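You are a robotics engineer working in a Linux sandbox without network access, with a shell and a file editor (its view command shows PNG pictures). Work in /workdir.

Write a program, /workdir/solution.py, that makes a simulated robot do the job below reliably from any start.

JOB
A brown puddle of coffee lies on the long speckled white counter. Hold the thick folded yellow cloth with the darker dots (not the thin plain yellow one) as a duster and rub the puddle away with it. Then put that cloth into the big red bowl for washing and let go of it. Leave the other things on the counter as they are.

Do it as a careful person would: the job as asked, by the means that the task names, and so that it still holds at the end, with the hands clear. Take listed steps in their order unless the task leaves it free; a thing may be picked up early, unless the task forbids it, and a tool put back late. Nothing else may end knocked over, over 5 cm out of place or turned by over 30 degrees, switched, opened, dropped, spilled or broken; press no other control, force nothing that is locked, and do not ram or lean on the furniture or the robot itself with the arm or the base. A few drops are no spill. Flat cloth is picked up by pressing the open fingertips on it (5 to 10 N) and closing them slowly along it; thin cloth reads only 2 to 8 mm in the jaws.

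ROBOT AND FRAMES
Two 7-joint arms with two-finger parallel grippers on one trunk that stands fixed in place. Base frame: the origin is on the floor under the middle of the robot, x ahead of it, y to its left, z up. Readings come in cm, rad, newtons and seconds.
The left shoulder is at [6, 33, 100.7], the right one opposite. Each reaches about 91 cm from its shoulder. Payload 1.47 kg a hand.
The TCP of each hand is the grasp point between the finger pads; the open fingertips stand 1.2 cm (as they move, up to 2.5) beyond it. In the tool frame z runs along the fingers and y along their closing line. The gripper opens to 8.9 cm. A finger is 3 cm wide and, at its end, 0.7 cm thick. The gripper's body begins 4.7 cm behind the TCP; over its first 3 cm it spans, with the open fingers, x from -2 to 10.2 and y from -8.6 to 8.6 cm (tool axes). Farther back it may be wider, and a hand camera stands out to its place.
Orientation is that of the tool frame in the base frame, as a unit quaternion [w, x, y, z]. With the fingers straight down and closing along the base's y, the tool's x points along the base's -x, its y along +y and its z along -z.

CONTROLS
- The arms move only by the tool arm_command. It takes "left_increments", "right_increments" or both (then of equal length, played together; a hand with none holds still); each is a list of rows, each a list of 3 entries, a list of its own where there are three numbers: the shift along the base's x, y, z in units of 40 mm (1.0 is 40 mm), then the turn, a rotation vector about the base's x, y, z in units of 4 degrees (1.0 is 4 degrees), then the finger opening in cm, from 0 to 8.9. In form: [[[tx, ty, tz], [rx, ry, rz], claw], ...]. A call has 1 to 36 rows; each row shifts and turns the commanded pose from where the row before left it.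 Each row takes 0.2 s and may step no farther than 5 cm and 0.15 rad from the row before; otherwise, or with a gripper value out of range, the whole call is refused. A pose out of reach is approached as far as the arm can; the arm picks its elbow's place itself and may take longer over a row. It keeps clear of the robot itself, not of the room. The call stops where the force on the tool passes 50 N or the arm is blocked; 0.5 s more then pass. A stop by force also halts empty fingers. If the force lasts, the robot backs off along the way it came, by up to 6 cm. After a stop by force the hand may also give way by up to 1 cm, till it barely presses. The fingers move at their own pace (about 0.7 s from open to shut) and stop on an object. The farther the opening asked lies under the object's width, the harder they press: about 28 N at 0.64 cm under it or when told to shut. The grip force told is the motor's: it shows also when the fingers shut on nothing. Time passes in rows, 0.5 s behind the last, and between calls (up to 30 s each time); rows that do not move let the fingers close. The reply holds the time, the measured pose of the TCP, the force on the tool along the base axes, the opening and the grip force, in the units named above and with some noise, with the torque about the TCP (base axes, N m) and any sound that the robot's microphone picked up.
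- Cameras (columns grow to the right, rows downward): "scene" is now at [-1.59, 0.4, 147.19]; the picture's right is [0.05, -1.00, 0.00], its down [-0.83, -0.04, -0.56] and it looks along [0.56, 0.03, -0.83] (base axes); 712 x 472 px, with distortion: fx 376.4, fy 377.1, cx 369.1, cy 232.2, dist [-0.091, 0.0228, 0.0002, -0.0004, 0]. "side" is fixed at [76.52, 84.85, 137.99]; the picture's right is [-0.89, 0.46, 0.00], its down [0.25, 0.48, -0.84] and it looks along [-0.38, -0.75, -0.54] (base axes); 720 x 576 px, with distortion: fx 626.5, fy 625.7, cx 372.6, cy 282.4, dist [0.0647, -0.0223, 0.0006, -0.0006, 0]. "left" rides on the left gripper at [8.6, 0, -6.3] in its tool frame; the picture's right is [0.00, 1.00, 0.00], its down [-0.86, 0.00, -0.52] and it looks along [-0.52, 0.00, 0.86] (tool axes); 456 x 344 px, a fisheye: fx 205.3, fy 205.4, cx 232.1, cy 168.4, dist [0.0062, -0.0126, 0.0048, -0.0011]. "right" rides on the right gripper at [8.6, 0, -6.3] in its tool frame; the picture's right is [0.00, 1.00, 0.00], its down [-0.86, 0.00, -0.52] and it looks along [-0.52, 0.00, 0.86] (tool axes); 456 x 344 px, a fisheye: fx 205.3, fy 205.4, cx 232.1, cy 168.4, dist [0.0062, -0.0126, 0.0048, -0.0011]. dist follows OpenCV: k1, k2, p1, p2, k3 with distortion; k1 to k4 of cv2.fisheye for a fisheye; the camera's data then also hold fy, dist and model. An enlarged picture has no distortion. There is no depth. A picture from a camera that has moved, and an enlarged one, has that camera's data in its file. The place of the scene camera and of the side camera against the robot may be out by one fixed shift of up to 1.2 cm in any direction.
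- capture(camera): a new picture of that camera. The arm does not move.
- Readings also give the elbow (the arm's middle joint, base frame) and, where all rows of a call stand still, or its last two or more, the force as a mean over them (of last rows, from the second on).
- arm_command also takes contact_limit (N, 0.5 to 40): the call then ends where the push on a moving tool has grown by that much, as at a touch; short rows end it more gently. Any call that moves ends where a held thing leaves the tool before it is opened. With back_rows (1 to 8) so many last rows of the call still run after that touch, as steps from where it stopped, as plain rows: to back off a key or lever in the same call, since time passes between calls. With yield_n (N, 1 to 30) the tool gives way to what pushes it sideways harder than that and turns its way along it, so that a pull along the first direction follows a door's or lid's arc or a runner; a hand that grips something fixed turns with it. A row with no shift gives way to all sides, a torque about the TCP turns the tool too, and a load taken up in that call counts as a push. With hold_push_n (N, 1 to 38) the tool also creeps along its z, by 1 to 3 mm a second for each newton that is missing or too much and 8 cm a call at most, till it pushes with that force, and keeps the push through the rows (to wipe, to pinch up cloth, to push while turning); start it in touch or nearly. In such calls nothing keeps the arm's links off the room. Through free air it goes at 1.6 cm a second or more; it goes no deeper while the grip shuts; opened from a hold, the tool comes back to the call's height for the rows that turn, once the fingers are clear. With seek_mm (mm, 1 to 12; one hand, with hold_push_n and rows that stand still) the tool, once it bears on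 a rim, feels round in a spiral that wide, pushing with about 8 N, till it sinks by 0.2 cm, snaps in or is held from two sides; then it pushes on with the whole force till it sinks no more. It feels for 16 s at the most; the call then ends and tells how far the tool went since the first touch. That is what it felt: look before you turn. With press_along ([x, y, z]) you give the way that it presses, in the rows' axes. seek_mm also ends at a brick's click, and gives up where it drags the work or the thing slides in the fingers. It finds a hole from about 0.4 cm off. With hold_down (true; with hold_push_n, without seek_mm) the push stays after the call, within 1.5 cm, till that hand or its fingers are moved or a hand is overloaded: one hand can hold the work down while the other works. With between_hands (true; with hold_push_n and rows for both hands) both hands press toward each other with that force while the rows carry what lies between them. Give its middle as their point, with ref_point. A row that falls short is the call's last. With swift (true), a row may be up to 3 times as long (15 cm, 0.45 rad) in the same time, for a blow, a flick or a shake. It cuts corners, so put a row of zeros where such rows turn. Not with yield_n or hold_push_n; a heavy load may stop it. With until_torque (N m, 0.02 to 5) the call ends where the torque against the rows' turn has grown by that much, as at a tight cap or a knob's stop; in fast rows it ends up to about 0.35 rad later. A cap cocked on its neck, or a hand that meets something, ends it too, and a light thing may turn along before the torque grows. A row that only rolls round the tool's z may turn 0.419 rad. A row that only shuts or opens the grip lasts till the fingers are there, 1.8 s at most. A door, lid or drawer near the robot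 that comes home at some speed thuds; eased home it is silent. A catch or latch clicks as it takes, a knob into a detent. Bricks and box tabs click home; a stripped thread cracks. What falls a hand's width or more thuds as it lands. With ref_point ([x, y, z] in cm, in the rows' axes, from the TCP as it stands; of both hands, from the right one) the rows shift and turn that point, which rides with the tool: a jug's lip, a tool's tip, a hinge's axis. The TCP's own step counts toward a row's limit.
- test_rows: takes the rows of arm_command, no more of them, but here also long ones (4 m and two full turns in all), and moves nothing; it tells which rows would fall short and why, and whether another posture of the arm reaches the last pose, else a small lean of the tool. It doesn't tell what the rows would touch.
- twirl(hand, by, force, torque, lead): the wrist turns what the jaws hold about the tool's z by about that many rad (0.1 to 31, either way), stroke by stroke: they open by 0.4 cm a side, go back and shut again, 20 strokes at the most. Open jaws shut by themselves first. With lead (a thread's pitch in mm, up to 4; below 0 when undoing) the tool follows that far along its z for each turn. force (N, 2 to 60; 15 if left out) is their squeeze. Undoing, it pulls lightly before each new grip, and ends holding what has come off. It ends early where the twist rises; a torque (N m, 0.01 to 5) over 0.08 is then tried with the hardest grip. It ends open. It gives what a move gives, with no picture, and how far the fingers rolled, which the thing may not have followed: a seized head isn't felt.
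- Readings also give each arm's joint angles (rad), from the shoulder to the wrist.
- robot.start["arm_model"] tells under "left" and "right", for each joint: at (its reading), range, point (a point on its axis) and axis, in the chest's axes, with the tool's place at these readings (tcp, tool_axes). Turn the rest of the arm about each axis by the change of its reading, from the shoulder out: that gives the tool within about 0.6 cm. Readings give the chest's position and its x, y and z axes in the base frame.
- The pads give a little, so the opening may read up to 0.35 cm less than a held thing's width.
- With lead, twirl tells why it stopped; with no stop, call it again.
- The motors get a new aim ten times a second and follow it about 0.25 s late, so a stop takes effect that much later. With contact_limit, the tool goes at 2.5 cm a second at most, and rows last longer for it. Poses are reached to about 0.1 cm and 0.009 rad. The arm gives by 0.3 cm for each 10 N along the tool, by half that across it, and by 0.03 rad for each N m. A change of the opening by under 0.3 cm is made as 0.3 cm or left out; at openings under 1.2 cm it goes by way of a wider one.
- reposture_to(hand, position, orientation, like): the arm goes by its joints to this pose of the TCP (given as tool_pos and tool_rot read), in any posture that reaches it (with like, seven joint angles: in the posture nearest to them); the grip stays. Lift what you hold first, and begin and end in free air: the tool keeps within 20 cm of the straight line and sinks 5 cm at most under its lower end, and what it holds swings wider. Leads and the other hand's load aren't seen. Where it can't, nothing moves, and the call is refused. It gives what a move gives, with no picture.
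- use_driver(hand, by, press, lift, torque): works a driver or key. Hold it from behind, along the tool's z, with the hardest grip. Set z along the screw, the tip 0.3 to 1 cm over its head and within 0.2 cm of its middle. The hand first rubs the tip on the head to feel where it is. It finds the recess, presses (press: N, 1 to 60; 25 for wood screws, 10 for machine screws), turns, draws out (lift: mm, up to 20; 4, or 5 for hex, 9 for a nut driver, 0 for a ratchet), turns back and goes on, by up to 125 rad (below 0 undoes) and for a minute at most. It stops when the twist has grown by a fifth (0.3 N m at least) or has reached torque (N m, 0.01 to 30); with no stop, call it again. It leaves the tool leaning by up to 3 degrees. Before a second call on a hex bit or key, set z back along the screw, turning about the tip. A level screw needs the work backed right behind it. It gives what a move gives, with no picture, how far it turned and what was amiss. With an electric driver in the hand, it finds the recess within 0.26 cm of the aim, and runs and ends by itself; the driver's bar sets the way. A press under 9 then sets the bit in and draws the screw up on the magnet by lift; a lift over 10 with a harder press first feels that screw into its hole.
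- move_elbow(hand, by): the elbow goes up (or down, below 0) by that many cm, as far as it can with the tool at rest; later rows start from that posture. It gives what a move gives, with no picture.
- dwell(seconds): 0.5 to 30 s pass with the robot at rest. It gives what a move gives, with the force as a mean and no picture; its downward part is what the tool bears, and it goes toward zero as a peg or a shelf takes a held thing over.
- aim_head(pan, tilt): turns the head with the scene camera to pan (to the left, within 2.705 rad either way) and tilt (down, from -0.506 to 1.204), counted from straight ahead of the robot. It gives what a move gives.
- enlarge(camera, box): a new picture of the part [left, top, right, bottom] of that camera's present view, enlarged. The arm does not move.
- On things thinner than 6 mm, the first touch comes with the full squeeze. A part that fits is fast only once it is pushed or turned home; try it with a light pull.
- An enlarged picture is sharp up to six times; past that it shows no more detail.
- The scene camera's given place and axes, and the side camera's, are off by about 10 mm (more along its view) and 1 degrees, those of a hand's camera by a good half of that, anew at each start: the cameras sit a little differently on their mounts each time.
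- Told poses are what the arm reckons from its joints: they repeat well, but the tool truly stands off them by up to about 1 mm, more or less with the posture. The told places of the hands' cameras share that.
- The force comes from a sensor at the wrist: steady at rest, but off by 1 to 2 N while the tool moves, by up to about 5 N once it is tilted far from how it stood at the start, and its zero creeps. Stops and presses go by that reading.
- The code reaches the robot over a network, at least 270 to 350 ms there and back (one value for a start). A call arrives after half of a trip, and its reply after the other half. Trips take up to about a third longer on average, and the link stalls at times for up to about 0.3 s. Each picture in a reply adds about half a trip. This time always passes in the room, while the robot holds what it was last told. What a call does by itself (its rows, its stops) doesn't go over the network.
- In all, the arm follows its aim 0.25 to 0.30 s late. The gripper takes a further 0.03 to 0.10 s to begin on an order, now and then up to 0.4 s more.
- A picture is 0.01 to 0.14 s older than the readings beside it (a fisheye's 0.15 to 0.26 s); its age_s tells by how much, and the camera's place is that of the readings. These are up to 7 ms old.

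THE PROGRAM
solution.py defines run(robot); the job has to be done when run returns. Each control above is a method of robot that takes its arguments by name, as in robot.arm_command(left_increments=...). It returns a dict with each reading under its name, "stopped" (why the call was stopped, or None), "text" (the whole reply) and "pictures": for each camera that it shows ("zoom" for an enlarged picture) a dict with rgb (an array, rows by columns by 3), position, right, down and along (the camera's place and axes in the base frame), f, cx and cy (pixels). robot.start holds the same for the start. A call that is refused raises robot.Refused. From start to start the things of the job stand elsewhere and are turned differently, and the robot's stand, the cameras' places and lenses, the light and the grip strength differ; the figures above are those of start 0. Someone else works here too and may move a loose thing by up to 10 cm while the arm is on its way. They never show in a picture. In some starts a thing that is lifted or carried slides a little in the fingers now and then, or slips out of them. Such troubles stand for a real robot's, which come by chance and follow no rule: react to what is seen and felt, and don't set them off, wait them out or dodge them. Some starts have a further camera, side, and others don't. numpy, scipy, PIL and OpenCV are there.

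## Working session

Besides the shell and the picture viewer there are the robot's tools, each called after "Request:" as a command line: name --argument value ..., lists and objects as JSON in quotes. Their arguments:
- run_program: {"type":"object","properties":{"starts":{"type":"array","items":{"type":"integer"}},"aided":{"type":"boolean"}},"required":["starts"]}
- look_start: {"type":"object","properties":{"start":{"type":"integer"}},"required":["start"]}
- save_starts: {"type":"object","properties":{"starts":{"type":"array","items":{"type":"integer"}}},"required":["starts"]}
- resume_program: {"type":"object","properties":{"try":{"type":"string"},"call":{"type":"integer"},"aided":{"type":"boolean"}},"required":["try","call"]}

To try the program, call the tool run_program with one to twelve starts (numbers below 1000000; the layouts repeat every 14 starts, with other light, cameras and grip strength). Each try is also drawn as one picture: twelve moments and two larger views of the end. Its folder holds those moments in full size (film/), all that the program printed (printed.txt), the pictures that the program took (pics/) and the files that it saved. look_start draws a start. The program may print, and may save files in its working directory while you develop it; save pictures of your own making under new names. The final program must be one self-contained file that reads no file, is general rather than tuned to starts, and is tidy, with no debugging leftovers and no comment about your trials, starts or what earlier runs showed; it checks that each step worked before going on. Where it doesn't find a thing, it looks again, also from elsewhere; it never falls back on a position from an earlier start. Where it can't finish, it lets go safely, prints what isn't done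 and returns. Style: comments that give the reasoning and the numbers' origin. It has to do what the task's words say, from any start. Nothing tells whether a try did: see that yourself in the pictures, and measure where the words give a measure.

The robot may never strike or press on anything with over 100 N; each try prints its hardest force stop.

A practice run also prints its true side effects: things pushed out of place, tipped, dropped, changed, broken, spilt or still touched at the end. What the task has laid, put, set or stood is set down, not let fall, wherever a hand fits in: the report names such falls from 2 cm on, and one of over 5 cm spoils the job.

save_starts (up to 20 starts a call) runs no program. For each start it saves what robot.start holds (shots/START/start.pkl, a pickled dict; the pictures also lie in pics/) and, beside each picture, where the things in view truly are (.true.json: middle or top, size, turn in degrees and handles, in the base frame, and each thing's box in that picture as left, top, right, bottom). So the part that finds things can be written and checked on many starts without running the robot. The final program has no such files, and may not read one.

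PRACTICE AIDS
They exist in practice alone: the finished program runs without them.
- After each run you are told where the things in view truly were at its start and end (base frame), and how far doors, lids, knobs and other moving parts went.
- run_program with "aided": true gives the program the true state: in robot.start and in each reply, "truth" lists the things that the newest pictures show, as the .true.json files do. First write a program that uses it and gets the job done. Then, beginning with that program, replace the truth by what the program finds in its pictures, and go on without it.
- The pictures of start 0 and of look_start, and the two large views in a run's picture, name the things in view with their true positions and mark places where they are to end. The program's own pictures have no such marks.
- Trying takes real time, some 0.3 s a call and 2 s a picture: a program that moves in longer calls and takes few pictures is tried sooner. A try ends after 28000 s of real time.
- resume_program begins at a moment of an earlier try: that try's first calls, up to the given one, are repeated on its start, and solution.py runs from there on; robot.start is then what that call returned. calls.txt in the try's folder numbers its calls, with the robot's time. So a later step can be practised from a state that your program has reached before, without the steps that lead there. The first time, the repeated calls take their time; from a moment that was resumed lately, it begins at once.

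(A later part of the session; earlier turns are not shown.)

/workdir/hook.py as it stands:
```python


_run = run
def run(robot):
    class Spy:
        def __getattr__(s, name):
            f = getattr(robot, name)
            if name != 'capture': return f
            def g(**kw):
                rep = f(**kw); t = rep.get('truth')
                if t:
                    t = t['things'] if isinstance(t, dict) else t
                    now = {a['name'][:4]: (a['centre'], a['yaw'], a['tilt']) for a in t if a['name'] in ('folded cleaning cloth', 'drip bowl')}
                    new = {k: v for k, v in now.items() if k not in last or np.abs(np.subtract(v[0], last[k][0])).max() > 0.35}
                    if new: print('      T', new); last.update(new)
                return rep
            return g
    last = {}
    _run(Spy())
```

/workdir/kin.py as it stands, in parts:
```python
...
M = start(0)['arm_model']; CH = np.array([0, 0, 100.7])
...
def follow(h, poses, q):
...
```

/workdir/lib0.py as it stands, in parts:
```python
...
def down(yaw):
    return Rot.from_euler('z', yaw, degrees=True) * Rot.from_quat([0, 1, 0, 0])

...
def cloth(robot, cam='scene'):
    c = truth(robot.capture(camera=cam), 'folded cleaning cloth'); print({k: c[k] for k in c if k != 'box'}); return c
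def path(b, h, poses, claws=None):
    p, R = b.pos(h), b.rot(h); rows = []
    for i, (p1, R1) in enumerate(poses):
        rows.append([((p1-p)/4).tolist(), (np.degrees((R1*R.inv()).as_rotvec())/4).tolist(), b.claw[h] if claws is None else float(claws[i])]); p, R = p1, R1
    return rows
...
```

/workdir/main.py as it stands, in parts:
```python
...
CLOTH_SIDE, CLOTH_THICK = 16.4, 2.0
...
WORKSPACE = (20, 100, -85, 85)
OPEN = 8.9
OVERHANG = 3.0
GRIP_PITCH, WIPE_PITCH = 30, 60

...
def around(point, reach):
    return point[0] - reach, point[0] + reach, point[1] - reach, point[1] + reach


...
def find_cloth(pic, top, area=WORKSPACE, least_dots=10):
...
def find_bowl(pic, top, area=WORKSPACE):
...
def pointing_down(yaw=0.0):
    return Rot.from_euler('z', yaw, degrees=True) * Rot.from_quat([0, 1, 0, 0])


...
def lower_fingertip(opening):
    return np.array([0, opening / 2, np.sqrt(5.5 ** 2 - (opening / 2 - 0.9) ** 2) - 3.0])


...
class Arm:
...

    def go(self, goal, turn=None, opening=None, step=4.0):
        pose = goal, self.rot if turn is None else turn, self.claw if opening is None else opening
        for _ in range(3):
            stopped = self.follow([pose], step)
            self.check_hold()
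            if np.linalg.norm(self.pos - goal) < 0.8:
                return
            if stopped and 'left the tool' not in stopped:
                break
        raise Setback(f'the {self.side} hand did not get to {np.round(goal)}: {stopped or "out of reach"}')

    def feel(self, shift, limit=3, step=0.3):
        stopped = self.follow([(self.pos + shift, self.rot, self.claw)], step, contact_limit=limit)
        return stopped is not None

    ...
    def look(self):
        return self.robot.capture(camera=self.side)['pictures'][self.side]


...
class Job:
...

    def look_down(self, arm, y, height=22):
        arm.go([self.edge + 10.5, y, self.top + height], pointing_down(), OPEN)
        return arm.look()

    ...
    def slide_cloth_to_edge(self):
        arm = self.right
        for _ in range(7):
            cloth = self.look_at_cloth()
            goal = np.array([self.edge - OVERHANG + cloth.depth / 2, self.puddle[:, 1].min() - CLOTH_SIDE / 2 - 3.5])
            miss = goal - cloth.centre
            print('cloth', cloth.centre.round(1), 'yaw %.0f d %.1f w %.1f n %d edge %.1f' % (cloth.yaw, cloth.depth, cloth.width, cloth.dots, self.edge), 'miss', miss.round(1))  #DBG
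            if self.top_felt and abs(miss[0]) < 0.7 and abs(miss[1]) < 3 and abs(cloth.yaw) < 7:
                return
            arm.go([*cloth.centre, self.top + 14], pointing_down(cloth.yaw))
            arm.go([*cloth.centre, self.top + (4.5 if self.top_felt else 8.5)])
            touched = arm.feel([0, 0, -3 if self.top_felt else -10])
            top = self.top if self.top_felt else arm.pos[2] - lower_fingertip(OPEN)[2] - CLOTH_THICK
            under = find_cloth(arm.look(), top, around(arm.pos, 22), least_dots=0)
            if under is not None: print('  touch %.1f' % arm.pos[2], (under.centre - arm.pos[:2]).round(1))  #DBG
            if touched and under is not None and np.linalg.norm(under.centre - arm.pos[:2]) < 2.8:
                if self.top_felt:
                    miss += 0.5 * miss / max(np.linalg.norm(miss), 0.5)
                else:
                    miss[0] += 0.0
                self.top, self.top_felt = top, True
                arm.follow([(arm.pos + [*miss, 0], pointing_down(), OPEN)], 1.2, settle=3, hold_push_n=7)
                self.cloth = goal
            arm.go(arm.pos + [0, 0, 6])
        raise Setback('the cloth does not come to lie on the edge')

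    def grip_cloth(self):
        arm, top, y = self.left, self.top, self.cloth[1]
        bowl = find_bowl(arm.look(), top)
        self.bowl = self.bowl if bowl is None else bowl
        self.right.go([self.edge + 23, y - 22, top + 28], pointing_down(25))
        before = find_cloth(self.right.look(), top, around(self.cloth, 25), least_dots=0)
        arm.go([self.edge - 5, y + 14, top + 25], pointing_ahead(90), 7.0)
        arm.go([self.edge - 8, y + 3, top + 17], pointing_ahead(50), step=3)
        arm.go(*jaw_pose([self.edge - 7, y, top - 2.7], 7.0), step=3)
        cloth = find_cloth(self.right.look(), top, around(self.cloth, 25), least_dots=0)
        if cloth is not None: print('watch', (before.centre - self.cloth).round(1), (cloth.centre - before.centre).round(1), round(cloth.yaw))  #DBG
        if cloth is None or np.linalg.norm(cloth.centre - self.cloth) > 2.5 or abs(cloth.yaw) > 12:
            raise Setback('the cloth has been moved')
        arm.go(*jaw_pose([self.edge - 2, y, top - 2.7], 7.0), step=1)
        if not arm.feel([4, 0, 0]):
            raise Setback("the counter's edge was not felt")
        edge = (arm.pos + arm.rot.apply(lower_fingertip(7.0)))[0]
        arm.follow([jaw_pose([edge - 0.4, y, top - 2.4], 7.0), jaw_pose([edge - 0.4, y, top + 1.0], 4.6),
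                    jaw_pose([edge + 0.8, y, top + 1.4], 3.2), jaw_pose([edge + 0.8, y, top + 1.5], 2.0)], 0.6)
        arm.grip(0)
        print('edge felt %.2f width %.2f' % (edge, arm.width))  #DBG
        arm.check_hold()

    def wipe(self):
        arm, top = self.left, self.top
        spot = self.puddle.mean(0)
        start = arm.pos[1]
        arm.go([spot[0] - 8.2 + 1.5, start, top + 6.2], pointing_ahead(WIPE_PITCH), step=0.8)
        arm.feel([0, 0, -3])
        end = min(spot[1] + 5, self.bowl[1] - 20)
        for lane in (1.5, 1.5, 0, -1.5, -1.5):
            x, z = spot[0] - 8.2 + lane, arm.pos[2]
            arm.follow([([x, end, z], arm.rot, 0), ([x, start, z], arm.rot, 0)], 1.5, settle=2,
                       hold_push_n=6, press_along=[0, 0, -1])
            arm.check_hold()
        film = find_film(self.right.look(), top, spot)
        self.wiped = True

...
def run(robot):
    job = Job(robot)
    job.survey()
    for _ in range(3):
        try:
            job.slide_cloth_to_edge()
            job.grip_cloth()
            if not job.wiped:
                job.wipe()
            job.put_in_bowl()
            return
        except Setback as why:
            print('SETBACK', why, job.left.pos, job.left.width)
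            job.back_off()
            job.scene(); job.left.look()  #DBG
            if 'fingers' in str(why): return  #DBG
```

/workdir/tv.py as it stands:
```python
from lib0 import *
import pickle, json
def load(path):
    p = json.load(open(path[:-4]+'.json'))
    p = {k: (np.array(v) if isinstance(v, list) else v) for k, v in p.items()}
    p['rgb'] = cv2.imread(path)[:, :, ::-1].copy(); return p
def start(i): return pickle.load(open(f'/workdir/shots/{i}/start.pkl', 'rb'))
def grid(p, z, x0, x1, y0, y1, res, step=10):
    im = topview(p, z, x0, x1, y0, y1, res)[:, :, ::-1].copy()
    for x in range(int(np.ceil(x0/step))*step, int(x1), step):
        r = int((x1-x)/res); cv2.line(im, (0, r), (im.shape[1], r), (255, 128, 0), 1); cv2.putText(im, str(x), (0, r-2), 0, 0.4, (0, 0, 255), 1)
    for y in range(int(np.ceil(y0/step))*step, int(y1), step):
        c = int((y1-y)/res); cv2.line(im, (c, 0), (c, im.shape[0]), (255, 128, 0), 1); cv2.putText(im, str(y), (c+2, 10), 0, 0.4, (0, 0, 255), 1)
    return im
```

Request:
run_program --starts '[5,7,9,10,11,12,14,16]' --aided true

```text
start 5: the program ran to its end; ended at 118 s after 48 calls; force stops 0; side effects: none; picture: runs/011_start5/film.png
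truly, at the start (base frame, cm): folded cleaning cloth middle [51.1, -20.1, 81.0], turned 9.0 degrees; drip bowl middle [45.5, 29.6, 84.5], turned 5.0 degrees; worn toothbrush head middle [70.8, 13.0, 99.2], turned -90.0 degrees; electric toothbrush button middle [69.3, 13.0, 89.0], slid to -0.0 (shut 0.0, open 0.3); electric toothbrush middle [71.0, 13.0, 87.8], turned -90.0 degrees; rechargeable battery middle [68.5, 20.0, 82.4], turned -90.0 degrees; powder compact lid middle [67.0, 29.5, 81.5], turned to -0.0 degrees (shut 0.0, open 115.0); powder compact middle [67.0, 29.5, 80.5], turned -100.0 degrees; rechargeable battery middle [71.5, 25.0, 82.4], turned -90.0 degrees; fabric plasters box middle [65.1, -6.9, 85.0], turned -89.0 degrees; measuring jug middle [67.4, 0.2, 85.8], turned 20.0 degrees
truly, at the end (base frame, cm): folded cleaning cloth middle [44.6, 29.1, 85.5], turned 1.0 degrees; drip bowl middle [45.5, 29.6, 84.5], turned 5.0 degrees; comb middle [66.0, -46.5, 80.2], turned -92.0 degrees; bangle middle [67.0, -28.8, 80.8], turned 180.0 degrees; toothbrush middle [72.8, -39.6, 80.8], turned -88.0 degrees; ultraviolet steriliser start button middle [82.9, -37.5, 83.3], slid to -0.0 (shut 0.0, open 0.3); wax warmer dial middle [78.4, -57.0, 84.5], turned to -0.0 degrees (shut 0.0, open 180.0); folded glasses middle [69.0, -18.0, 82.1], turned -100.0 degrees; worn toothbrush head middle [70.8, 13.0, 99.2], turned -90.0 degrees; powder compact lid middle [67.0, 29.5, 81.5], turned to -0.0 degrees (shut 0.0, open 115.0); electric toothbrush button middle [69.3, 13.0, 89.0], slid to -0.0 (shut 0.0, open 0.3); powder compact middle [67.0, 29.5, 80.5], turned -100.0 degrees; ultraviolet steriliser lid middle [90.7, -34.0, 86.3], turned to -0.0 degrees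 (shut 0.0, open 105.0); rechargeable battery middle [68.5, 20.0, 82.4], turned -90.0 degrees; wax pot handle middle [74.7, -68.5, 85.6], turned to -90.0 degrees (shut -90.0, open 90.0); ultrasonic cleaner start button middle [80.3, -14.5, 85.5], slid to -0.0 (shut 0.0, open 0.3)
truly, parts that move: electric toothbrush button slides from 0 (shut) to 3 (open) mm: -0 at the start, -0 to -0 on the way, -0 at the end; powder compact lid turns from 0 (shut) to 115 (open) degrees: -0 at the start, -0 to -0 on the way, -0 at the end; ultrasonic cleaner start button slides from 0 (shut) to 3 (open) mm: -0 at the start, -0 to -0 on the way, -0 at the end; counter top middle drawer slides from 0 (shut) to 550 (open) mm: 0 at the start, 0 to 0 on the way, 0 at the end; wax warmer dial turns from 0 (shut) to 180 (open) degrees: -0 at the start, -0 to -0 on the way, -0 at the end; ultraviolet steriliser lid turns from 0 (shut) to 105 (open) degrees: -0 at the start, -0 to -0 on the way, -0 at the end; wax pot handle turns from -90 (shut) to 90 (open) degrees: -90 at the start, -90 to -90 on the way, -90 at the end; ultraviolet steriliser start button slides from 0 (shut) to 3 (open) mm: -0 at the start, -0 to -0 on the way, -0 at the end
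      T {'fold': ([51.1, -20.1, 81.0], 9.0, 0), 'drip': ([45.5, 29.6, 84.5], 5.0, 0)}
cloth [ 50.2 -19.8] yaw 8 d 15.1 w 15.6 n 25 edge 36.0 miss [-9.6  1.6]
  touch 83.3 [-0.7 -0.1]
      T {'fold': ([42.0, -18.5, 81.0], 1.0, 0)}
cloth [ 41.8 -18.2] yaw 0 d 14.8 w 15.6 n 25 edge 35.9 miss [-1.4  0.2]
  touch 83.3 [-0.5 -0.5]
      T {'fold': ([40.3, -18.1, 81.0], 1.0, 0)}
cloth [ 40.1 -17.8] yaw 0 d 14.8 w 15.6 n 25 edge 36.0 miss [ 0.3 -0.3]
watch [ 0.4 -1.4] [-0.1 -0. ] -1
edge felt 36.04 width 1.99
      T {'fold': ([46.2, -18.3, 82.8], 0.0, 0)}
   film max 0.012 p90 0.007 seen 0.99
      T {'fold': ([41.8, 28.1, 103.0], -4.0, 82)}
bowl [45.6 28.8] [46. 30.]
      T {'fold': ([42.0, 29.4, 102.8], -4.0, 82)}
bowl [46. 30.] [46. 30.]
down [41.44 30.01 90.58] 2.04
      T {'fold': ([44.6, 29.1, 85.5], 1.0, 10)}
end [45.6 29.6] [44.5 29.7] 9.8

start 7: the program ran to its end; ended at 47 s after 38 calls; force stops 0; side effects: none; picture: runs/011_start7/film.png
truly, at the start (base frame, cm): folded cleaning cloth middle [51.2, -28.6, 81.0], turned -23.0 degrees; drip bowl middle [52.0, 25.8, 84.5], turned 72.0 degrees; worn toothbrush head middle [75.8, 13.0, 99.2], turned -90.0 degrees; fabric plasters box middle [70.1, -6.9, 85.0], turned -89.0 degrees
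truly, at the end (base frame, cm): folded cleaning cloth middle [46.2, -18.7, 81.0], turned -2.0 degrees; drip bowl middle [52.0, 25.8, 84.5], turned 72.0 degrees; comb middle [71.0, -46.5, 80.2], turned -92.0 degrees; bangle middle [72.0, -28.8, 80.8], turned 180.0 degrees; toothbrush middle [77.8, -39.6, 80.8], turned -88.0 degrees; ultraviolet steriliser start button middle [87.9, -37.5, 83.3], slid to -0.0 (shut 0.0, open 0.3); folded glasses middle [74.0, -18.0, 82.1], turned -100.0 degrees; wax warmer dial middle [83.4, -57.0, 84.5], turned to -0.0 degrees (shut 0.0, open 180.0); ultraviolet steriliser lid middle [95.7, -34.0, 86.3], turned to -0.0 degrees (shut 0.0, open 105.0); ultrasonic cleaner start button middle [85.3, -14.5, 85.5], slid to -0.0 (shut 0.0, open 0.3); wax pot handle middle [79.7, -68.5, 85.6], turned to -90.0 degrees (shut -90.0, open 90.0); fabric plasters box middle [70.1, -6.9, 85.0], turned -89.0 degrees; wax pot middle [74.5, -68.5, 83.1], turned -90.0 degrees; ultraviolet steriliser middle [93.9, -34.0, 82.3], turned -90.0 degrees; wax warmer middle [91.8, -57.0, 84.2], turned -90.0 degrees; worn toothbrush head middle [75.8, 13.0, 99.2], turned -90.0 degrees
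truly, parts that move: ultrasonic cleaner start button slides from 0 (shut) to 3 (open) mm: -0 at the start, -0 to -0 on the way, -0 at the end; ultraviolet steriliser start button slides from 0 (shut) to 3 (open) mm: -0 at the start, -0 to -0 on the way, -0 at the end; wax warmer dial turns from 0 (shut) to 180 (open) degrees: -0 at the start, -0 to -0 on the way, -0 at the end; counter top middle drawer slides from 0 (shut) to 550 (open) mm: 0 at the start, 0 to 0 on the way, 0 at the end; ultraviolet steriliser lid turns from 0 (shut) to 105 (open) degrees: -0 at the start, -0 to -0 on the way, -0 at the end; counter top right drawer slides from 0 (shut) to 550 (open) mm: 0 at the start, 0 to 0 on the way, 0 at the end; electric toothbrush button slides from 0 (shut) to 3 (open) mm: -0 at the start, -0 to -0 on the way, -0 at the end; ultrasonic cleaner lid turns from 0 (shut) to 105 (open) degrees: -0 at the start, -0 to -0 on the way, -0 at the end
      T {'fold': ([51.2, -28.6, 81.0], -23.0, 0), 'drip': ([52.0, 25.8, 84.5], 72.0, 0)}
cloth [ 52.  -29.3] yaw -23 d 15.8 w 16.4 n 26 edge 41.9 miss [-5.3 11.2]
  touch 83.2 [-0.9  0.2]
      T {'fold': ([46.2, -18.7, 81.0], -2.0, 0)}
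cloth [ 46.9 -19.4] yaw -2 d 15.4 w 16.0 n 24 edge 41.8 miss [-0.4  0.5]
SETBACK the right hand did not get to [ 65. -41. 108.]: out of reach [ 37.65  10.49 119.07] 8.87
cloth [ 47.  -19.4] yaw -2 d 15.5 w 16.0 n 25 edge 41.7 miss [-0.6  0.7]
SETBACK the right hand did not get to [ 65. -41. 108.]: out of reach [ 37.65  10.49 119.07] 8.87
cloth [ 47.  -19.4] yaw -2 d 15.5 w 16.0 n 25 edge 41.8 miss [-0.4  0.7]
SETBACK the right hand did not get to [ 65. -41. 108.]: out of reach [ 37.62  10.48 119.09] 8.87

start 9: the program ran to its end; ended at 61 s after 46 calls; force stops 0; side effects: none; picture: runs/011_start9/film.png
truly, at the start (base frame, cm): folded cleaning cloth middle [53.5, -52.5, 81.0], turned -80.0 degrees; drip bowl middle [51.4, 40.6, 84.5], turned -85.0 degrees; worn toothbrush head middle [75.8, 8.0, 99.2], turned -90.0 degrees
truly, at the end (base frame, cm): folded cleaning cloth middle [45.8, -23.5, 81.0], turned -90.0 degrees; drip bowl middle [51.4, 40.6, 84.5], turned -85.0 degrees; bangle middle [72.0, -33.8, 80.8], turned 180.0 degrees; comb middle [71.0, -51.5, 80.2], turned -92.0 degrees; toothbrush middle [77.8, -44.6, 80.8], turned -88.0 degrees; folded glasses middle [74.0, -23.0, 82.1], turned -100.0 degrees; ultraviolet steriliser start button middle [87.9, -42.5, 83.3], slid to -0.0 (shut 0.0, open 0.3); wax warmer dial middle [83.4, -62.0, 84.5], turned to -0.0 degrees (shut 0.0, open 180.0); fabric plasters box middle [70.1, -11.9, 85.0], turned -89.0 degrees; ultrasonic cleaner start button middle [85.3, -19.5, 85.5], slid to -0.0 (shut 0.0, open 0.3); ultraviolet steriliser lid middle [95.7, -39.0, 86.3], turned to -0.0 degrees (shut 0.0, open 105.0); ultraviolet steriliser middle [93.9, -39.0, 82.3], turned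 -90.0 degrees; wax pot handle middle [79.7, -73.5, 85.6], turned to -90.0 degrees (shut -90.0, open 90.0); wax pot middle [74.5, -73.5, 83.1], turned -90.0 degrees; worn toothbrush head middle [75.8, 8.0, 99.2], turned -90.0 degrees; wax warmer middle [91.8, -62.0, 84.2], turned -90.0 degrees
truly, parts that move: wax warmer dial turns from 0 (shut) to 180 (open) degrees: -0 at the start, -0 to -0 on the way, -0 at the end; wax pot handle turns from -90 (shut) to 90 (open) degrees: -90 at the start, -90 to -90 on the way, -90 at the end; ultraviolet steriliser start button slides from 0 (shut) to 3 (open) mm: -0 at the start, -0 to -0 on the way, -0 at the end; counter top right drawer slides from 0 (shut) to 550 (open) mm: 0 at the start, 0 to 0 on the way, 0 at the end; roller heater switch turns from -9 (shut) to 9 (open) degrees: -9 at the start, -9 to -9 on the way, -9 at the end; counter top middle drawer slides from 0 (shut) to 550 (open) mm: 0 at the start, 0 to 0 on the way, 0 at the end; ultrasonic cleaner start button slides from 0 (shut) to 3 (open) mm: -0 at the start, -0 to -0 on the way, -0 at the end; electric toothbrush button slides from 0 (shut) to 3 (open) mm: -0 at the start, -0 to -0 on the way, -0 at the end
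      T {'fold': ([53.5, -52.5, 81.0], -80.0, 0), 'drip': ([51.4, 40.6, 84.5], -85.0, 0)}
cloth [ 52.9 -52.9] yaw 9 d 16.3 w 15.9 n 26 edge 40.8 miss [-7.  30.8]
  touch 83.2 [-1.5 -0.2]
      T {'fold': ([47.0, -23.6, 81.0], -95.0, 0)}
cloth [ 46.4 -23.9] yaw -5 d 15.4 w 14.9 n 23 edge 40.7 miss [-0.9  0. ]
  touch 83.2 [-1.6  0.1]
      T {'fold': ([45.8, -23.5, 81.0], -90.0, 0)}
cloth [ 45.1 -23.8] yaw 0 d 15.4 w 15.0 n 27 edge 40.8 miss [ 0.4 -0.2]
SETBACK the right hand did not get to [ 64. -46. 108.]: out of reach [ 36.95  12.99 116.14] 8.88
cloth [ 45.1 -23.9] yaw 0 d 15.6 w 15.0 n 24 edge 40.7 miss [0.4 0. ]
SETBACK the right hand did not get to [ 64. -46. 108.]: out of reach [ 36.96  13.   116.14] 8.88
cloth [ 45.1 -24. ] yaw 0 d 15.6 w 15.0 n 24 edge 40.8 miss [ 0.5 -0. ]
SETBACK the right hand did not get to [ 64. -46. 108.]: out of reach [ 36.95  12.99 116.14] 8.88

start 10: the program ran to its end; ended at 47 s after 38 calls; force stops 0; side effects: none; picture: runs/011_start10/film.png
truly, at the start (base frame, cm): folded cleaning cloth middle [49.5, -26.7, 81.0], turned -166.0 degrees; drip bowl middle [53.8, 28.2, 84.5], turned -178.0 degrees; worn toothbrush head middle [75.8, 13.0, 99.2], turned -90.0 degrees; fabric plasters box middle [70.1, -6.9, 85.0], turned -89.0 degrees
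truly, at the end (base frame, cm): folded cleaning cloth middle [46.0, -19.1, 81.0], turned 179.0 degrees; drip bowl middle [53.8, 28.2, 84.5], turned -178.0 degrees; comb middle [71.0, -46.5, 80.2], turned -92.0 degrees; bangle middle [72.0, -28.8, 80.8], turned 180.0 degrees; toothbrush middle [77.8, -39.6, 80.8], turned -88.0 degrees; ultraviolet steriliser start button middle [87.9, -37.5, 83.3], slid to -0.0 (shut 0.0, open 0.3); folded glasses middle [74.0, -18.0, 82.1], turned -100.0 degrees; wax warmer dial middle [83.4, -57.0, 84.5], turned to -0.0 degrees (shut 0.0, open 180.0); ultraviolet steriliser lid middle [95.7, -34.0, 86.3], turned to -0.0 degrees (shut 0.0, open 105.0); wax pot handle middle [79.7, -68.5, 85.6], turned to -90.0 degrees (shut -90.0, open 90.0); wax pot middle [74.5, -68.5, 83.1], turned -90.0 degrees; ultrasonic cleaner start button middle [85.3, -14.5, 85.5], slid to -0.0 (shut 0.0, open 0.3); fabric plasters box middle [70.1, -6.9, 85.0], turned -89.0 degrees; ultraviolet steriliser middle [93.9, -34.0, 82.3], turned -90.0 degrees; worn toothbrush head middle [75.8, 13.0, 99.2], turned -90.0 degrees; wax warmer middle [91.8, -57.0, 84.2], turned -90.0 degrees
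truly, parts that move: ultrasonic cleaner start button slides from 0 (shut) to 3 (open) mm: -0 at the start, -0 to -0 on the way, -0 at the end; counter top middle drawer slides from 0 (shut) to 550 (open) mm: 0 at the start, 0 to 0 on the way, 0 at the end; electric toothbrush button slides from 0 (shut) to 3 (open) mm: -0 at the start, -0 to -0 on the way, -0 at the end; wax warmer dial turns from 0 (shut) to 180 (open) degrees: -0 at the start, -0 to -0 on the way, -0 at the end; ultraviolet steriliser lid turns from 0 (shut) to 105 (open) degrees: -0 at the start, -0 to -0 on the way, -0 at the end; wax pot handle turns from -90 (shut) to 90 (open) degrees: -90 at the start, -90 to -90 on the way, -90 at the end; ultraviolet steriliser start button slides from 0 (shut) to 3 (open) mm: -0 at the start, -0 to -0 on the way, -0 at the end
      T {'fold': ([49.5, -26.7, 81.0], -166.0, 0), 'drip': ([53.8, 28.2, 84.5], -178.0, 0)}
cloth [ 48.8 -26.2] yaw 15 d 15.0 w 15.6 n 24 edge 40.6 miss [-3.7  8.2]
  touch 83.3 [-0.6 -0.5]
      T {'fold': ([46.0, -19.1, 81.0], 179.0, 0)}
cloth [ 45.6 -18.7] yaw 0 d 15.4 w 15.8 n 24 edge 40.7 miss [-0.2  0.8]
SETBACK the right hand did not get to [ 64. -41. 108.]: out of reach [ 36.79  13.53 114.65] 8.88
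cloth [ 45.5 -18.8] yaw 0 d 15.4 w 15.8 n 26 edge 40.6 miss [-0.2  1. ]
SETBACK the right hand did not get to [ 64. -41. 108.]: out of reach [ 36.79  13.53 114.65] 8.88
cloth [ 45.6 -18.9] yaw 0 d 15.4 w 15.8 n 25 edge 40.5 miss [-0.4  1. ]
SETBACK the right hand did not get to [ 64. -41. 108.]: out of reach [ 36.79  13.53 114.65] 8.88

start 11: the program ran to its end; ended at 55 s after 38 calls; force stops 0; side effects: none; picture: runs/011_start11/film.png
truly, at the start (base frame, cm): folded cleaning cloth middle [53.0, -39.0, 81.0], turned -143.0 degrees; drip bowl middle [52.0, 36.5, 84.5], turned -83.0 degrees; worn toothbrush head middle [75.8, 13.0, 99.2], turned -90.0 degrees; electric toothbrush button middle [74.3, 13.0, 89.0], slid to -0.0 (shut 0.0, open 0.3)
truly, at the end (base frame, cm): folded cleaning cloth middle [46.3, -18.7, 81.0], turned -180.0 degrees; drip bowl middle [52.0, 36.5, 84.5], turned -83.0 degrees; comb middle [71.0, -46.5, 80.2], turned -92.0 degrees; bangle middle [72.0, -28.8, 80.8], turned 180.0 degrees; toothbrush middle [77.8, -39.6, 80.8], turned -88.0 degrees; ultraviolet steriliser start button middle [87.9, -37.5, 83.3], slid to -0.0 (shut 0.0, open 0.3); folded glasses middle [74.0, -18.0, 82.1], turned -100.0 degrees; wax warmer dial middle [83.4, -57.0, 84.5], turned to -0.0 degrees (shut 0.0, open 180.0); ultraviolet steriliser lid middle [95.7, -34.0, 86.3], turned to -0.0 degrees (shut 0.0, open 105.0); ultrasonic cleaner start button middle [85.3, -14.5, 85.5], slid to -0.0 (shut 0.0, open 0.3); wax pot handle middle [79.7, -68.5, 85.6], turned to -90.0 degrees (shut -90.0, open 90.0); fabric plasters box middle [70.1, -6.9, 85.0], turned -89.0 degrees; wax pot middle [74.5, -68.5, 83.1], turned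 -90.0 degrees; worn toothbrush head middle [75.8, 13.0, 99.2], turned -90.0 degrees; ultraviolet steriliser middle [93.9, -34.0, 82.3], turned -90.0 degrees; wax warmer middle [91.8, -57.0, 84.2], turned -90.0 degrees
truly, parts that move: electric toothbrush button slides from 0 (shut) to 3 (open) mm: -0 at the start, -0 to -0 on the way, -0 at the end; wax warmer dial turns from 0 (shut) to 180 (open) degrees: -0 at the start, -0 to -0 on the way, -0 at the end; ultraviolet steriliser start button slides from 0 (shut) to 3 (open) mm: -0 at the start, -0 to -0 on the way, -0 at the end; wax pot handle turns from -90 (shut) to 90 (open) degrees: -90 at the start, -90 to -90 on the way, -90 at the end; ultrasonic cleaner start button slides from 0 (shut) to 3 (open) mm: -0 at the start, -0 to -0 on the way, -0 at the end; counter top right drawer slides from 0 (shut) to 550 (open) mm: 0 at the start, 0 to 0 on the way, 0 at the end; ultraviolet steriliser lid turns from 0 (shut) to 105 (open) degrees: -0 at the start, -0 to -0 on the way, -0 at the end; counter top middle drawer slides from 0 (shut) to 550 (open) mm: 0 at the start, 0 to 0 on the way, 0 at the end
      T {'fold': ([53.0, -39.0, 81.0], -143.0, 0), 'drip': ([52.0, 36.5, 84.5], -83.0, 0)}
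cloth [ 53. -39.] yaw 36 d 15.7 w 16.4 n 25 edge 41.3 miss [-6.9 21.5]
  touch 83.3 [-0.1 -0.4]
      T {'fold': ([46.3, -18.7, 81.0], -180.0, 0)}
cloth [ 46.4 -18.9] yaw 0 d 15.6 w 16.0 n 26 edge 41.2 miss [-0.4  0.7]
SETBACK the right hand did not get to [ 64. -41. 108.]: out of reach [ 36.83  13.3  110.64] 8.87
cloth [ 46.4 -18.9] yaw 0 d 15.6 w 16.0 n 25 edge 41.1 miss [-0.5  0.6]
SETBACK the right hand did not get to [ 64. -41. 108.]: out of reach [ 36.82  13.3  110.64] 8.87
cloth [ 46.4 -19. ] yaw 0 d 15.6 w 16.2 n 25 edge 41.2 miss [-0.4  0.7]
SETBACK the right hand did not get to [ 64. -41. 108.]: out of reach [ 36.82  13.3  110.64] 8.87

start 12: the program ran to its end; ended at 102 s after 38 calls; force stops 0; side effects: none; picture: runs/011_start12/film.png
truly, at the start (base frame, cm): folded cleaning cloth middle [44.6, -27.2, 81.0], turned 66.0 degrees; drip bowl middle [49.0, 23.0, 84.5], turned 180.0 degrees; worn toothbrush head middle [70.8, 13.0, 99.2], turned -90.0 degrees; electric toothbrush button middle [69.3, 13.0, 89.0], slid to -0.0 (shut 0.0, open 0.3); electric toothbrush middle [71.0, 13.0, 87.8], turned -90.0 degrees; measuring jug middle [67.4, 0.2, 85.8], turned 20.0 degrees
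truly, at the end (base frame, cm): folded cleaning cloth middle [47.5, 22.5, 85.5], turned 90.0 degrees; drip bowl middle [48.7, 23.1, 84.5], turned 180.0 degrees; comb middle [66.0, -46.5, 80.2], turned -92.0 degrees; worn toothbrush head middle [70.8, 13.0, 99.2], turned -90.0 degrees; toothbrush middle [72.8, -39.6, 80.8], turned -88.0 degrees; bangle middle [67.0, -28.8, 80.8], turned 180.0 degrees; electric toothbrush button middle [69.3, 13.0, 89.0], slid to -0.0 (shut 0.0, open 0.3); wax warmer dial middle [78.4, -57.0, 84.5], turned to -0.0 degrees (shut 0.0, open 180.0); ultraviolet steriliser start button middle [82.9, -37.5, 83.3], slid to -0.0 (shut 0.0, open 0.3); electric toothbrush middle [71.0, 13.0, 87.8], turned -90.0 degrees; folded glasses middle [69.0, -18.0, 82.1], turned -100.0 degrees; rechargeable battery middle [68.5, 20.0, 82.4], turned -90.0 degrees; powder compact lid middle [67.0, 29.5, 81.5], turned to -0.0 degrees (shut 0.0, open 115.0); powder compact middle [67.0, 29.5, 80.5], turned -100.0 degrees; rechargeable battery middle [71.5, 25.0, 82.4], turned -90.0 degrees; wax pot handle middle [74.7, -68.5, 85.6], turned to -90.0 degrees (shut -90.0, open 90.0)
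truly, parts that move: electric toothbrush button slides from 0 (shut) to 3 (open) mm: -0 at the start, -0 to -0 on the way, -0 at the end; ultrasonic cleaner start button slides from 0 (shut) to 3 (open) mm: -0 at the start, -0 to -0 on the way, -0 at the end; ultraviolet steriliser start button slides from 0 (shut) to 3 (open) mm: -0 at the start, -0 to -0 on the way, -0 at the end; counter top middle drawer slides from 0 (shut) to 550 (open) mm: 0 at the start, 0 to 0 on the way, 0 at the end; wax warmer dial turns from 0 (shut) to 180 (open) degrees: -0 at the start, -0 to -0 on the way, -0 at the end; wax pot handle turns from -90 (shut) to 90 (open) degrees: -90 at the start, -90 to -90 on the way, -90 at the end; ultraviolet steriliser lid turns from 0 (shut) to 105 (open) degrees: -0 at the start, -0 to -0 on the way, -0 at the end; powder compact lid turns from 0 (shut) to 115 (open) degrees: -0 at the start, -0 to -0 on the way, -0 at the end
      T {'fold': ([44.6, -27.2, 81.0], 66.0, 0), 'drip': ([49.0, 23.0, 84.5], 180.0, 0)}
cloth [ 43.6 -27.4] yaw -25 d 15.5 w 15.1 n 21 edge 35.5 miss [-3.3  8.6]
  touch 83.3 [-1.9  0.8]
      T {'fold': ([41.5, -18.9, 81.0], 88.0, 0)}
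cloth [ 40.6 -19.1] yaw -2 d 15.2 w 14.7 n 23 edge 35.6 miss [-0.4  0.1]
watch [ 1.2 -1.9] [-0.1 -0.2] -2
edge felt 36.01 width 2.03
      T {'fold': ([44.7, -18.8, 83.1], 90.0, 0)}
   film max 0.017 p90 0.009 seen 1.00
      T {'fold': ([43.9, 22.7, 101.4], 89.0, 72)}
bowl [48.  22.6] [48.8 22.2]
down [44.33 22.29 93.37] 2.03
      T {'fold': ([47.5, 22.5, 85.5], 90.0, 23)}
end [48.6 22.2] [47.1 21.9] 10.5

start 14: the program ran to its end; ended at 118 s after 46 calls; force stops 0; side effects: none; picture: runs/011_start14/film.png
truly, at the start (base frame, cm): folded cleaning cloth middle [52.3, -37.7, 81.0], turned 95.0 degrees; drip bowl middle [51.1, 35.8, 84.5], turned 109.0 degrees; worn toothbrush head middle [75.8, 18.0, 99.2], turned -90.0 degrees
truly, at the end (base frame, cm): folded cleaning cloth middle [49.4, 36.6, 86.1], turned 90.0 degrees; drip bowl middle [50.9, 35.5, 84.5], turned 111.0 degrees; comb middle [71.0, -41.5, 80.2], turned -92.0 degrees; toothbrush middle [77.8, -34.6, 80.8], turned -88.0 degrees; bangle middle [72.0, -23.8, 80.8], turned 180.0 degrees; ultraviolet steriliser start button middle [87.9, -32.5, 83.3], slid to -0.0 (shut 0.0, open 0.3); wax warmer dial middle [83.4, -52.0, 84.5], turned to -0.0 degrees (shut 0.0, open 180.0); folded glasses middle [74.0, -13.0, 82.1], turned -100.0 degrees; worn toothbrush head middle [75.8, 18.0, 99.2], turned -90.0 degrees; powder compact lid middle [72.0, 34.5, 81.5], turned to -0.0 degrees (shut 0.0, open 115.0); ultraviolet steriliser lid middle [95.7, -29.0, 86.3], turned to -0.0 degrees (shut 0.0, open 105.0); wax pot handle middle [79.7, -63.5, 85.6], turned to -90.0 degrees (shut -90.0, open 90.0); powder compact middle [72.0, 34.5, 80.5], turned -100.0 degrees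; wax pot middle [74.5, -63.5, 83.1], turned -90.0 degrees; electric toothbrush button middle [74.3, 18.0, 89.0], slid to -0.0 (shut 0.0, open 0.3); rechargeable battery middle [73.5, 25.0, 82.4], turned -90.0 degrees
truly, parts that move: wax warmer dial turns from 0 (shut) to 180 (open) degrees: -0 at the start, -0 to -0 on the way, -0 at the end; ultraviolet steriliser start button slides from 0 (shut) to 3 (open) mm: -0 at the start, -0 to -0 on the way, -0 at the end; wax pot handle turns from -90 (shut) to 90 (open) degrees: -90 at the start, -90 to -90 on the way, -90 at the end; counter top right drawer slides from 0 (shut) to 550 (open) mm: 0 at the start, 0 to 0 on the way, 0 at the end; ultrasonic cleaner start button slides from 0 (shut) to 3 (open) mm: -0 at the start, -0 to -0 on the way, -0 at the end; counter top middle drawer slides from 0 (shut) to 550 (open) mm: 0 at the start, 0 to 0 on the way, 0 at the end; electric toothbrush button slides from 0 (shut) to 3 (open) mm: -0 at the start, -0 to -0 on the way, -0 at the end; ultraviolet steriliser lid turns from 0 (shut) to 105 (open) degrees: -0 at the start, -0 to -0 on the way, -0 at the end
      T {'fold': ([52.3, -37.7, 81.0], 95.0, 0), 'drip': ([51.1, 35.8, 84.5], 109.0, 0)}
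cloth [ 51.9 -37.9] yaw 5 d 15.4 w 15.1 n 20 edge 41.4 miss [-5.8 23.9]
  touch 83.3 [-1.6 -0.3]
      T {'fold': ([47.1, -15.0, 81.0], 85.0, 0)}
cloth [ 46.9 -15.2] yaw -4 d 15.2 w 14.8 n 20 edge 41.3 miss [-1.   1.3]
  touch 83.2 [-1.8 -0.2]
      T {'fold': ([45.8, -13.4, 81.0], 89.0, 0)}
cloth [ 45.7 -13.7] yaw 0 d 15.2 w 14.8 n 20 edge 41.4 miss [ 0.3 -0.2]
watch [ 1.  -1.8] [0. 0.] 0
edge felt 41.12 width 1.99
      T {'fold': ([50.1, -13.2, 83.1], 90.0, 0)}
   film max 0.013 p90 0.007 seen 0.99
      T {'fold': ([46.7, 36.0, 101.5], 90.0, 72)}
bowl [50.8 35.4] [50.6 35.8]
down [46.2  35.84 93.28] 1.99
      T {'fold': ([49.4, 36.6, 86.1], 90.0, 29)}
end [50.4 35.6] [48.6 37.3] 12.3

start 16: the program ran to its end; ended at 112 s after 40 calls; force stops 0; side effects: none; picture: runs/011_start16/film.png
truly, at the start (base frame, cm): folded cleaning cloth middle [54.8, -23.3, 81.0], turned 117.0 degrees; drip bowl middle [51.0, 29.1, 84.5], turned -5.0 degrees; worn toothbrush head middle [75.8, 18.0, 99.2], turned -90.0 degrees
truly, at the end (base frame, cm): folded cleaning cloth middle [50.8, 29.8, 85.5], turned 90.0 degrees; drip bowl middle [51.1, 29.3, 84.5], turned -8.0 degrees; comb middle [71.0, -41.5, 80.2], turned -92.0 degrees; toothbrush middle [77.8, -34.6, 80.8], turned -88.0 degrees; bangle middle [72.0, -23.8, 80.8], turned 180.0 degrees; worn toothbrush head middle [75.8, 18.0, 99.2], turned -90.0 degrees; wax warmer dial middle [83.4, -52.0, 84.5], turned to -0.0 degrees (shut 0.0, open 180.0); ultraviolet steriliser start button middle [87.9, -32.5, 83.3], slid to -0.0 (shut 0.0, open 0.3); electric toothbrush button middle [74.3, 18.0, 89.0], slid to -0.0 (shut 0.0, open 0.3); folded glasses middle [74.0, -13.0, 82.1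], turned -100.0 degrees; powder compact lid middle [72.0, 34.5, 81.5], turned to -0.0 degrees (shut 0.0, open 115.0); rechargeable battery middle [73.5, 25.0, 82.4], turned -90.0 degrees; electric toothbrush middle [76.0, 18.0, 87.8], turned -90.0 degrees; wax pot handle middle [79.7, -63.5, 85.6], turned to -90.0 degrees (shut -90.0, open 90.0); powder compact middle [72.0, 34.5, 80.5], turned -100.0 degrees; wax pot middle [74.5, -63.5, 83.1], turned -90.0 degrees
truly, parts that move: ultrasonic cleaner start button slides from 0 (shut) to 3 (open) mm: -0 at the start, -0 to -0 on the way, -0 at the end; ultraviolet steriliser start button slides from 0 (shut) to 3 (open) mm: -0 at the start, -0 to -0 on the way, -0 at the end; wax warmer dial turns from 0 (shut) to 180 (open) degrees: -0 at the start, -0 to -0 on the way, -0 at the end; ultraviolet steriliser lid turns from 0 (shut) to 105 (open) degrees: -0 at the start, -0 to -0 on the way, -0 at the end; counter top middle drawer slides from 0 (shut) to 550 (open) mm: 0 at the start, 0 to 0 on the way, 0 at the end; counter top right drawer slides from 0 (shut) to 550 (open) mm: 0 at the start, 0 to 0 on the way, 0 at the end; electric toothbrush button slides from 0 (shut) to 3 (open) mm: -0 at the start, -0 to -0 on the way, -0 at the end; wax pot handle turns from -90 (shut) to 90 (open) degrees: -90 at the start, -90 to -90 on the way, -90 at the end
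      T {'fold': ([54.8, -23.3, 81.0], 117.0, 0), 'drip': ([51.0, 29.1, 84.5], -5.0, 0)}
cloth [ 54.3 -23.8] yaw 27 d 16.5 w 16.0 n 24 edge 40.6 miss [-8.5 10.7]
  touch 83.2 [-0.7 -0.3]
      T {'fold': ([46.8, -13.7, 81.0], 89.0, 0)}
cloth [ 46.2 -14.3] yaw 0 d 16.0 w 15.6 n 24 edge 40.7 miss [-0.5  0.6]
watch [ 0.6 -1.3] [-0.1  0.2] 0
edge felt 41.02 width 2.04
      T {'fold': ([50.2, -13.6, 83.1], 90.0, 0)}
   film max 0.017 p90 0.008 seen 1.00
      T {'fold': ([46.3, 28.7, 101.3], 90.0, 72)}
bowl [50.4 28. ] [51.4 29. ]
      T {'fold': ([47.5, 29.6, 101.1], 90.0, 72)}
bowl [51.4 29. ] [51.4 29. ]
down [46.92 28.98 92.85] 2.0
      T {'fold': ([50.8, 29.8, 85.5], 90.0, 14)}
end [51.2 29. ] [50.9 29.9] 10.5
```

```bash
cd /workdir; sed -n 9,14p runs/011_start7/calls.txt | cut -c1-900; python3 -c "
from tv import *
s=start(0); print(s['arm_model']['right']['range'], s['arm_model']['left']['range'])"; python3 - <<'EOF'
import sys; sys.path.insert(0,'/workdir')
from kin import *
for P in ([(52,-29,102),0],[(52,-29,85),45],[(52,-20,85),45],[(52,-20,85),-45],[(52,-19,102),0],[(64,-41,108),0],[(64,-41,108),25],[(52,-53,85),45]):
    follow('right',[(P[0],down(P[1]))],M['right']['at'])
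EOF
```

```text
9 16.9 s arm_command
10 17.2 s capture
11 17.8 s capture
12 20.4 s arm_command
13 21.4 s arm_command
14 22.5 s arm_command
[[-3.05433, 3.05433], [-2.02458, 2.05949], [-3.05433, 3.05433], [-0.05236, 3.15905], [-3.05433, 3.05433], [-1.65806, 3.10669], [-3.05433, 3.05433]] [[-3.05433, 3.05433], [-2.02458, 2.05949], [-3.05433, 3.05433], [-0.05236, 3.15905], [-3.05433, 3.05433], [-1.65806, 3.10669], [-3.05433, 3.05433]]
True [ 0.77 -0.07 -0.66  1.95 -0.05  1.25 -3.02] elbow [ 10. -34. 130.] wrist [ 44. -30. 127.]
True [ 0.81  0.19 -0.74  2.23  0.18  0.78 -3.97] elbow [ 15. -29. 129.] wrist [ 44. -29. 110.]
True [ 0.83  0.22 -0.57  2.17  0.17  0.79 -3.77] elbow [ 15. -27. 128.] wrist [ 44. -21. 110.]
True [ 0.73  0.21 -0.46  2.17  0.13  0.79 -2.18] elbow [ 16. -28. 128.] wrist [ 45. -21. 110.]
True [ 0.81  0.01 -0.52  1.88  0.01  1.26 -2.85] elbow [ 11. -31. 130.] wrist [ 45. -21. 127.]
True [ 0.35  0.5  -0.75  1.16  0.33  1.6  -3.46] elbow [ 24. -30. 125.] wrist [ 57. -39. 133.]
True [ 0.36  0.51 -0.76  1.16  0.34  1.6  -3.9 ] elbow [ 24. -30. 124.] wrist [ 57. -39. 133.]
True [ 0.52  0.45 -1.01  2.06  0.49  0.89 -4.68] elbow [ 21. -29. 126.] wrist [ 46. -48. 110.]
```

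```bash
cd /workdir; python3 - <<'EOF'
from kin import *
X=lambda a: Rot.from_euler('x',a,degrees=True); Y=lambda a: Rot.from_euler('y',a,degrees=True)
for name,p,R in (('look',(50,-23,102),down(-30)),('look far',(50,-60,102),down(-30)),('tilt',(62,-41,108),X(25)*down(0)),('tilt-30',(60,-41,108),X(35)*down(-30)),('tilt-45',(60,-41,108),X(45)*down(-45)),('tilt-90',(55,-41,104),X(60)*down(-90)),('tilt-90 far',(60,-46,104),X(60)*down(-90))):
    print(name, 'axis', R.apply([-0.516,0,0.856]).round(2), 'cam', R.apply([8.6,0,-6.3]).round(1), end=' ')
    follow('right',[((50,-23,102),down(-30)),(p,R)][1:],M['right']['at'])
EOF
```

```text
look axis [ 0.45 -0.26 -0.86] cam [-7.4  4.3  6.3] True [ 0.75 -0.1  -0.5   1.99 -0.05  1.24 -2.35] elbow [  9. -34. 130.] wrist [ 43. -25. 127.]
look far axis [ 0.45 -0.26 -0.86] cam [-7.4  4.3  6.3] True [ 0.48  0.29 -1.17  1.72  0.27  1.31 -3.36] elbow [ 17. -33. 128.] wrist [ 44. -55. 127.]
tilt axis [ 0.52  0.36 -0.78] cam [-8.6 -2.7  5.7] True [ 0.22  0.55 -0.87  1.16  0.79  1.82 -3.64] elbow [ 25. -33. 124.] wrist [ 55. -48. 132.]
tilt-30 axis [ 0.45  0.28 -0.85] cam [-7.4 -0.1  7.6] True [ 0.19  0.54 -0.9   1.24  0.92  1.9  -3.18] elbow [ 24. -34. 124.] wrist [ 54. -52. 131.]
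tilt-45 axis [ 0.36  0.35 -0.86] cam [-6.1 -0.2  8.8] True [ 0.1   0.6  -0.89  1.22  1.08  2.02 -2.94] elbow [ 25. -35. 123.] wrist [ 54. -55. 128.]
tilt-90 axis [ 0.    0.48 -0.87] cam [-0.  -1.2 10.6] True [ 0.11  0.56 -0.92  1.52  1.15  2.09 -2.35] elbow [ 25. -35. 124.] wrist [ 50. -60. 121.]
tilt-90 far axis [ 0.    0.48 -0.87] cam [-0.  -1.2 10.6] True [-0.18  0.8  -0.8   1.1   1.31  2.2  -2.23] elbow [ 29. -41. 118.] wrist [ 54. -65. 120.]
```

```bash
cd /workdir; python3 - <<'EOF'
import re
s=open('main.py').read()
s=s.replace("OVERHANG = 3.0","OVERHANG = 2.9")
s=s.replace('''    def go(self, goal, turn=None, opening=None, step=4.0):''','''    def go(self, goal, turn=None, opening=None, step=4.0, slack=0.8):''')
s=s.replace("if np.linalg.norm(self.pos - goal) < 0.8:","if np.linalg.norm(self.pos - goal) < slack:")
s=s.replace('''        arm.go([self.edge + 10.5, y, self.top + height], pointing_down(), OPEN)
        return arm.look()''','''        turn = pointing_down(-30 if arm is self.right else 30)
        arm.go([self.edge + 2, y, self.top + 28] - turn.apply(CAMERA), turn, OPEN, slack=6)
        return arm.look()''').replace("def look_down(self, arm, y, height=22):","def look_down(self, arm, y):")
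s=s.replace("OPEN = 8.9\n","OPEN = 8.9\nCAMERA = (8.6, 0, -6.3)\n")
old=s[s.index("            if self.top_felt and abs(miss[0])"):s.index("            arm.go(arm.pos + [0, 0, 6])")]
new='''            if self.top_felt and abs(miss[0]) < 0.6 and abs(miss[1]) < 3 and abs(cloth.yaw) < 7:
                return
            arm.go([*cloth.centre, self.top + 14], pointing_down(-22 + cloth.yaw / 2))
            arm.go([*cloth.centre, self.top + (4.5 if self.top_felt else 8.5)])
            touched = arm.feel([0, 0, -3 if self.top_felt else -10])
            top = self.top if self.top_felt else arm.pos[2] - lower_fingertip(OPEN)[2] - CLOTH_THICK
            pic = arm.look()
            under = find_cloth(pic, top, around(arm.pos, 22), least_dots=0)
            if under is not None:
                foot = pic['position'][:2]
                off = foot + (under.centre - foot) * CLOTH_SIDE / np.sqrt(under.depth * under.width) - arm.pos[:2]
                print('  touch %.1f' % arm.pos[2], off.round(1), round(under.yaw - cloth.yaw))  #DBG
            if touched and under is not None and np.linalg.norm(off) < 2.2:
                miss += 0.3 * miss / max(np.linalg.norm(miss), 0.3)
                self.top, self.top_felt = top, True
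                arm.follow([(arm.pos + [*miss, 0], pointing_down(-22 - cloth.yaw / 2), OPEN)], 1.2, settle=3, hold_push_n=7)
                self.cloth = goal
            else: PRINT('cloth not under the fingers')  #DBG
'''
s=s.replace(old,new)
s=s.replace("        self.right.go([self.edge + 23, y - 22, top + 28], pointing_down(25))\n",
"        self.right.go([self.edge + 17, y - 22, top + 27], Rot.from_euler('x', 75, degrees=True) * pointing_down(-90), slack=6)\n")
s=s.replace("        end = min(spot[1] + 5","        print('bowl side', self.bowl.round(1), find_bowl(self.right.look(), top, around(self.bowl, 25)))  #DBG\n        end = min(spot[1] + 5")
s=s.replace("        if cloth is not None: print('watch',","        print('bowl side', find_bowl(self.right.look(), top, around(self.bowl, 25)), self.right.pos)  #DBG\n        if cloth is not None: print('watch',")
s=s.replace("print('SETBACK'","PRINT('SETBACK'")
open('main.py','w').write(s)
h=open('hook.py').read()
h=h.replace("_run = run\n","""import builtins
def print(*a):
    with open('log.txt', 'a') as f: builtins.print(*a, file=f)
def PRINT(*a):
    print(*a); builtins.print(*a)
_run = run
""")
open('hook.py','w').write(h)
EOF
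cat main.py hook.py > solution.py; python3 - <<'EOF'
from kin import *
X=lambda a: Rot.from_euler('x',a,degrees=True)
for p in ((63,-40,107),(58,-46,107),(53,-36,107),(63,-46,107)):
    follow('right',[(p,X(75)*down(-90))],M['right']['at'])
EOF
```

```text
True [-0.17  0.83 -0.7   1.12  1.54  2.24 -2.08] elbow [ 29. -40. 118.] wrist [ 56. -63. 117.]
True [-0.25  0.83 -0.78  1.14  1.49  2.38 -2.18] elbow [ 28. -42. 118.] wrist [ 52. -69. 118.]
True [ 0.18  0.49 -0.94  1.7   1.29  2.19 -2.32] elbow [ 23. -34. 125.] wrist [ 47. -58. 118.]
True [-0.39  0.99 -0.63  0.8   1.62  2.32 -1.98] elbow [ 30. -46. 113.] wrist [ 56. -69. 116.]
```

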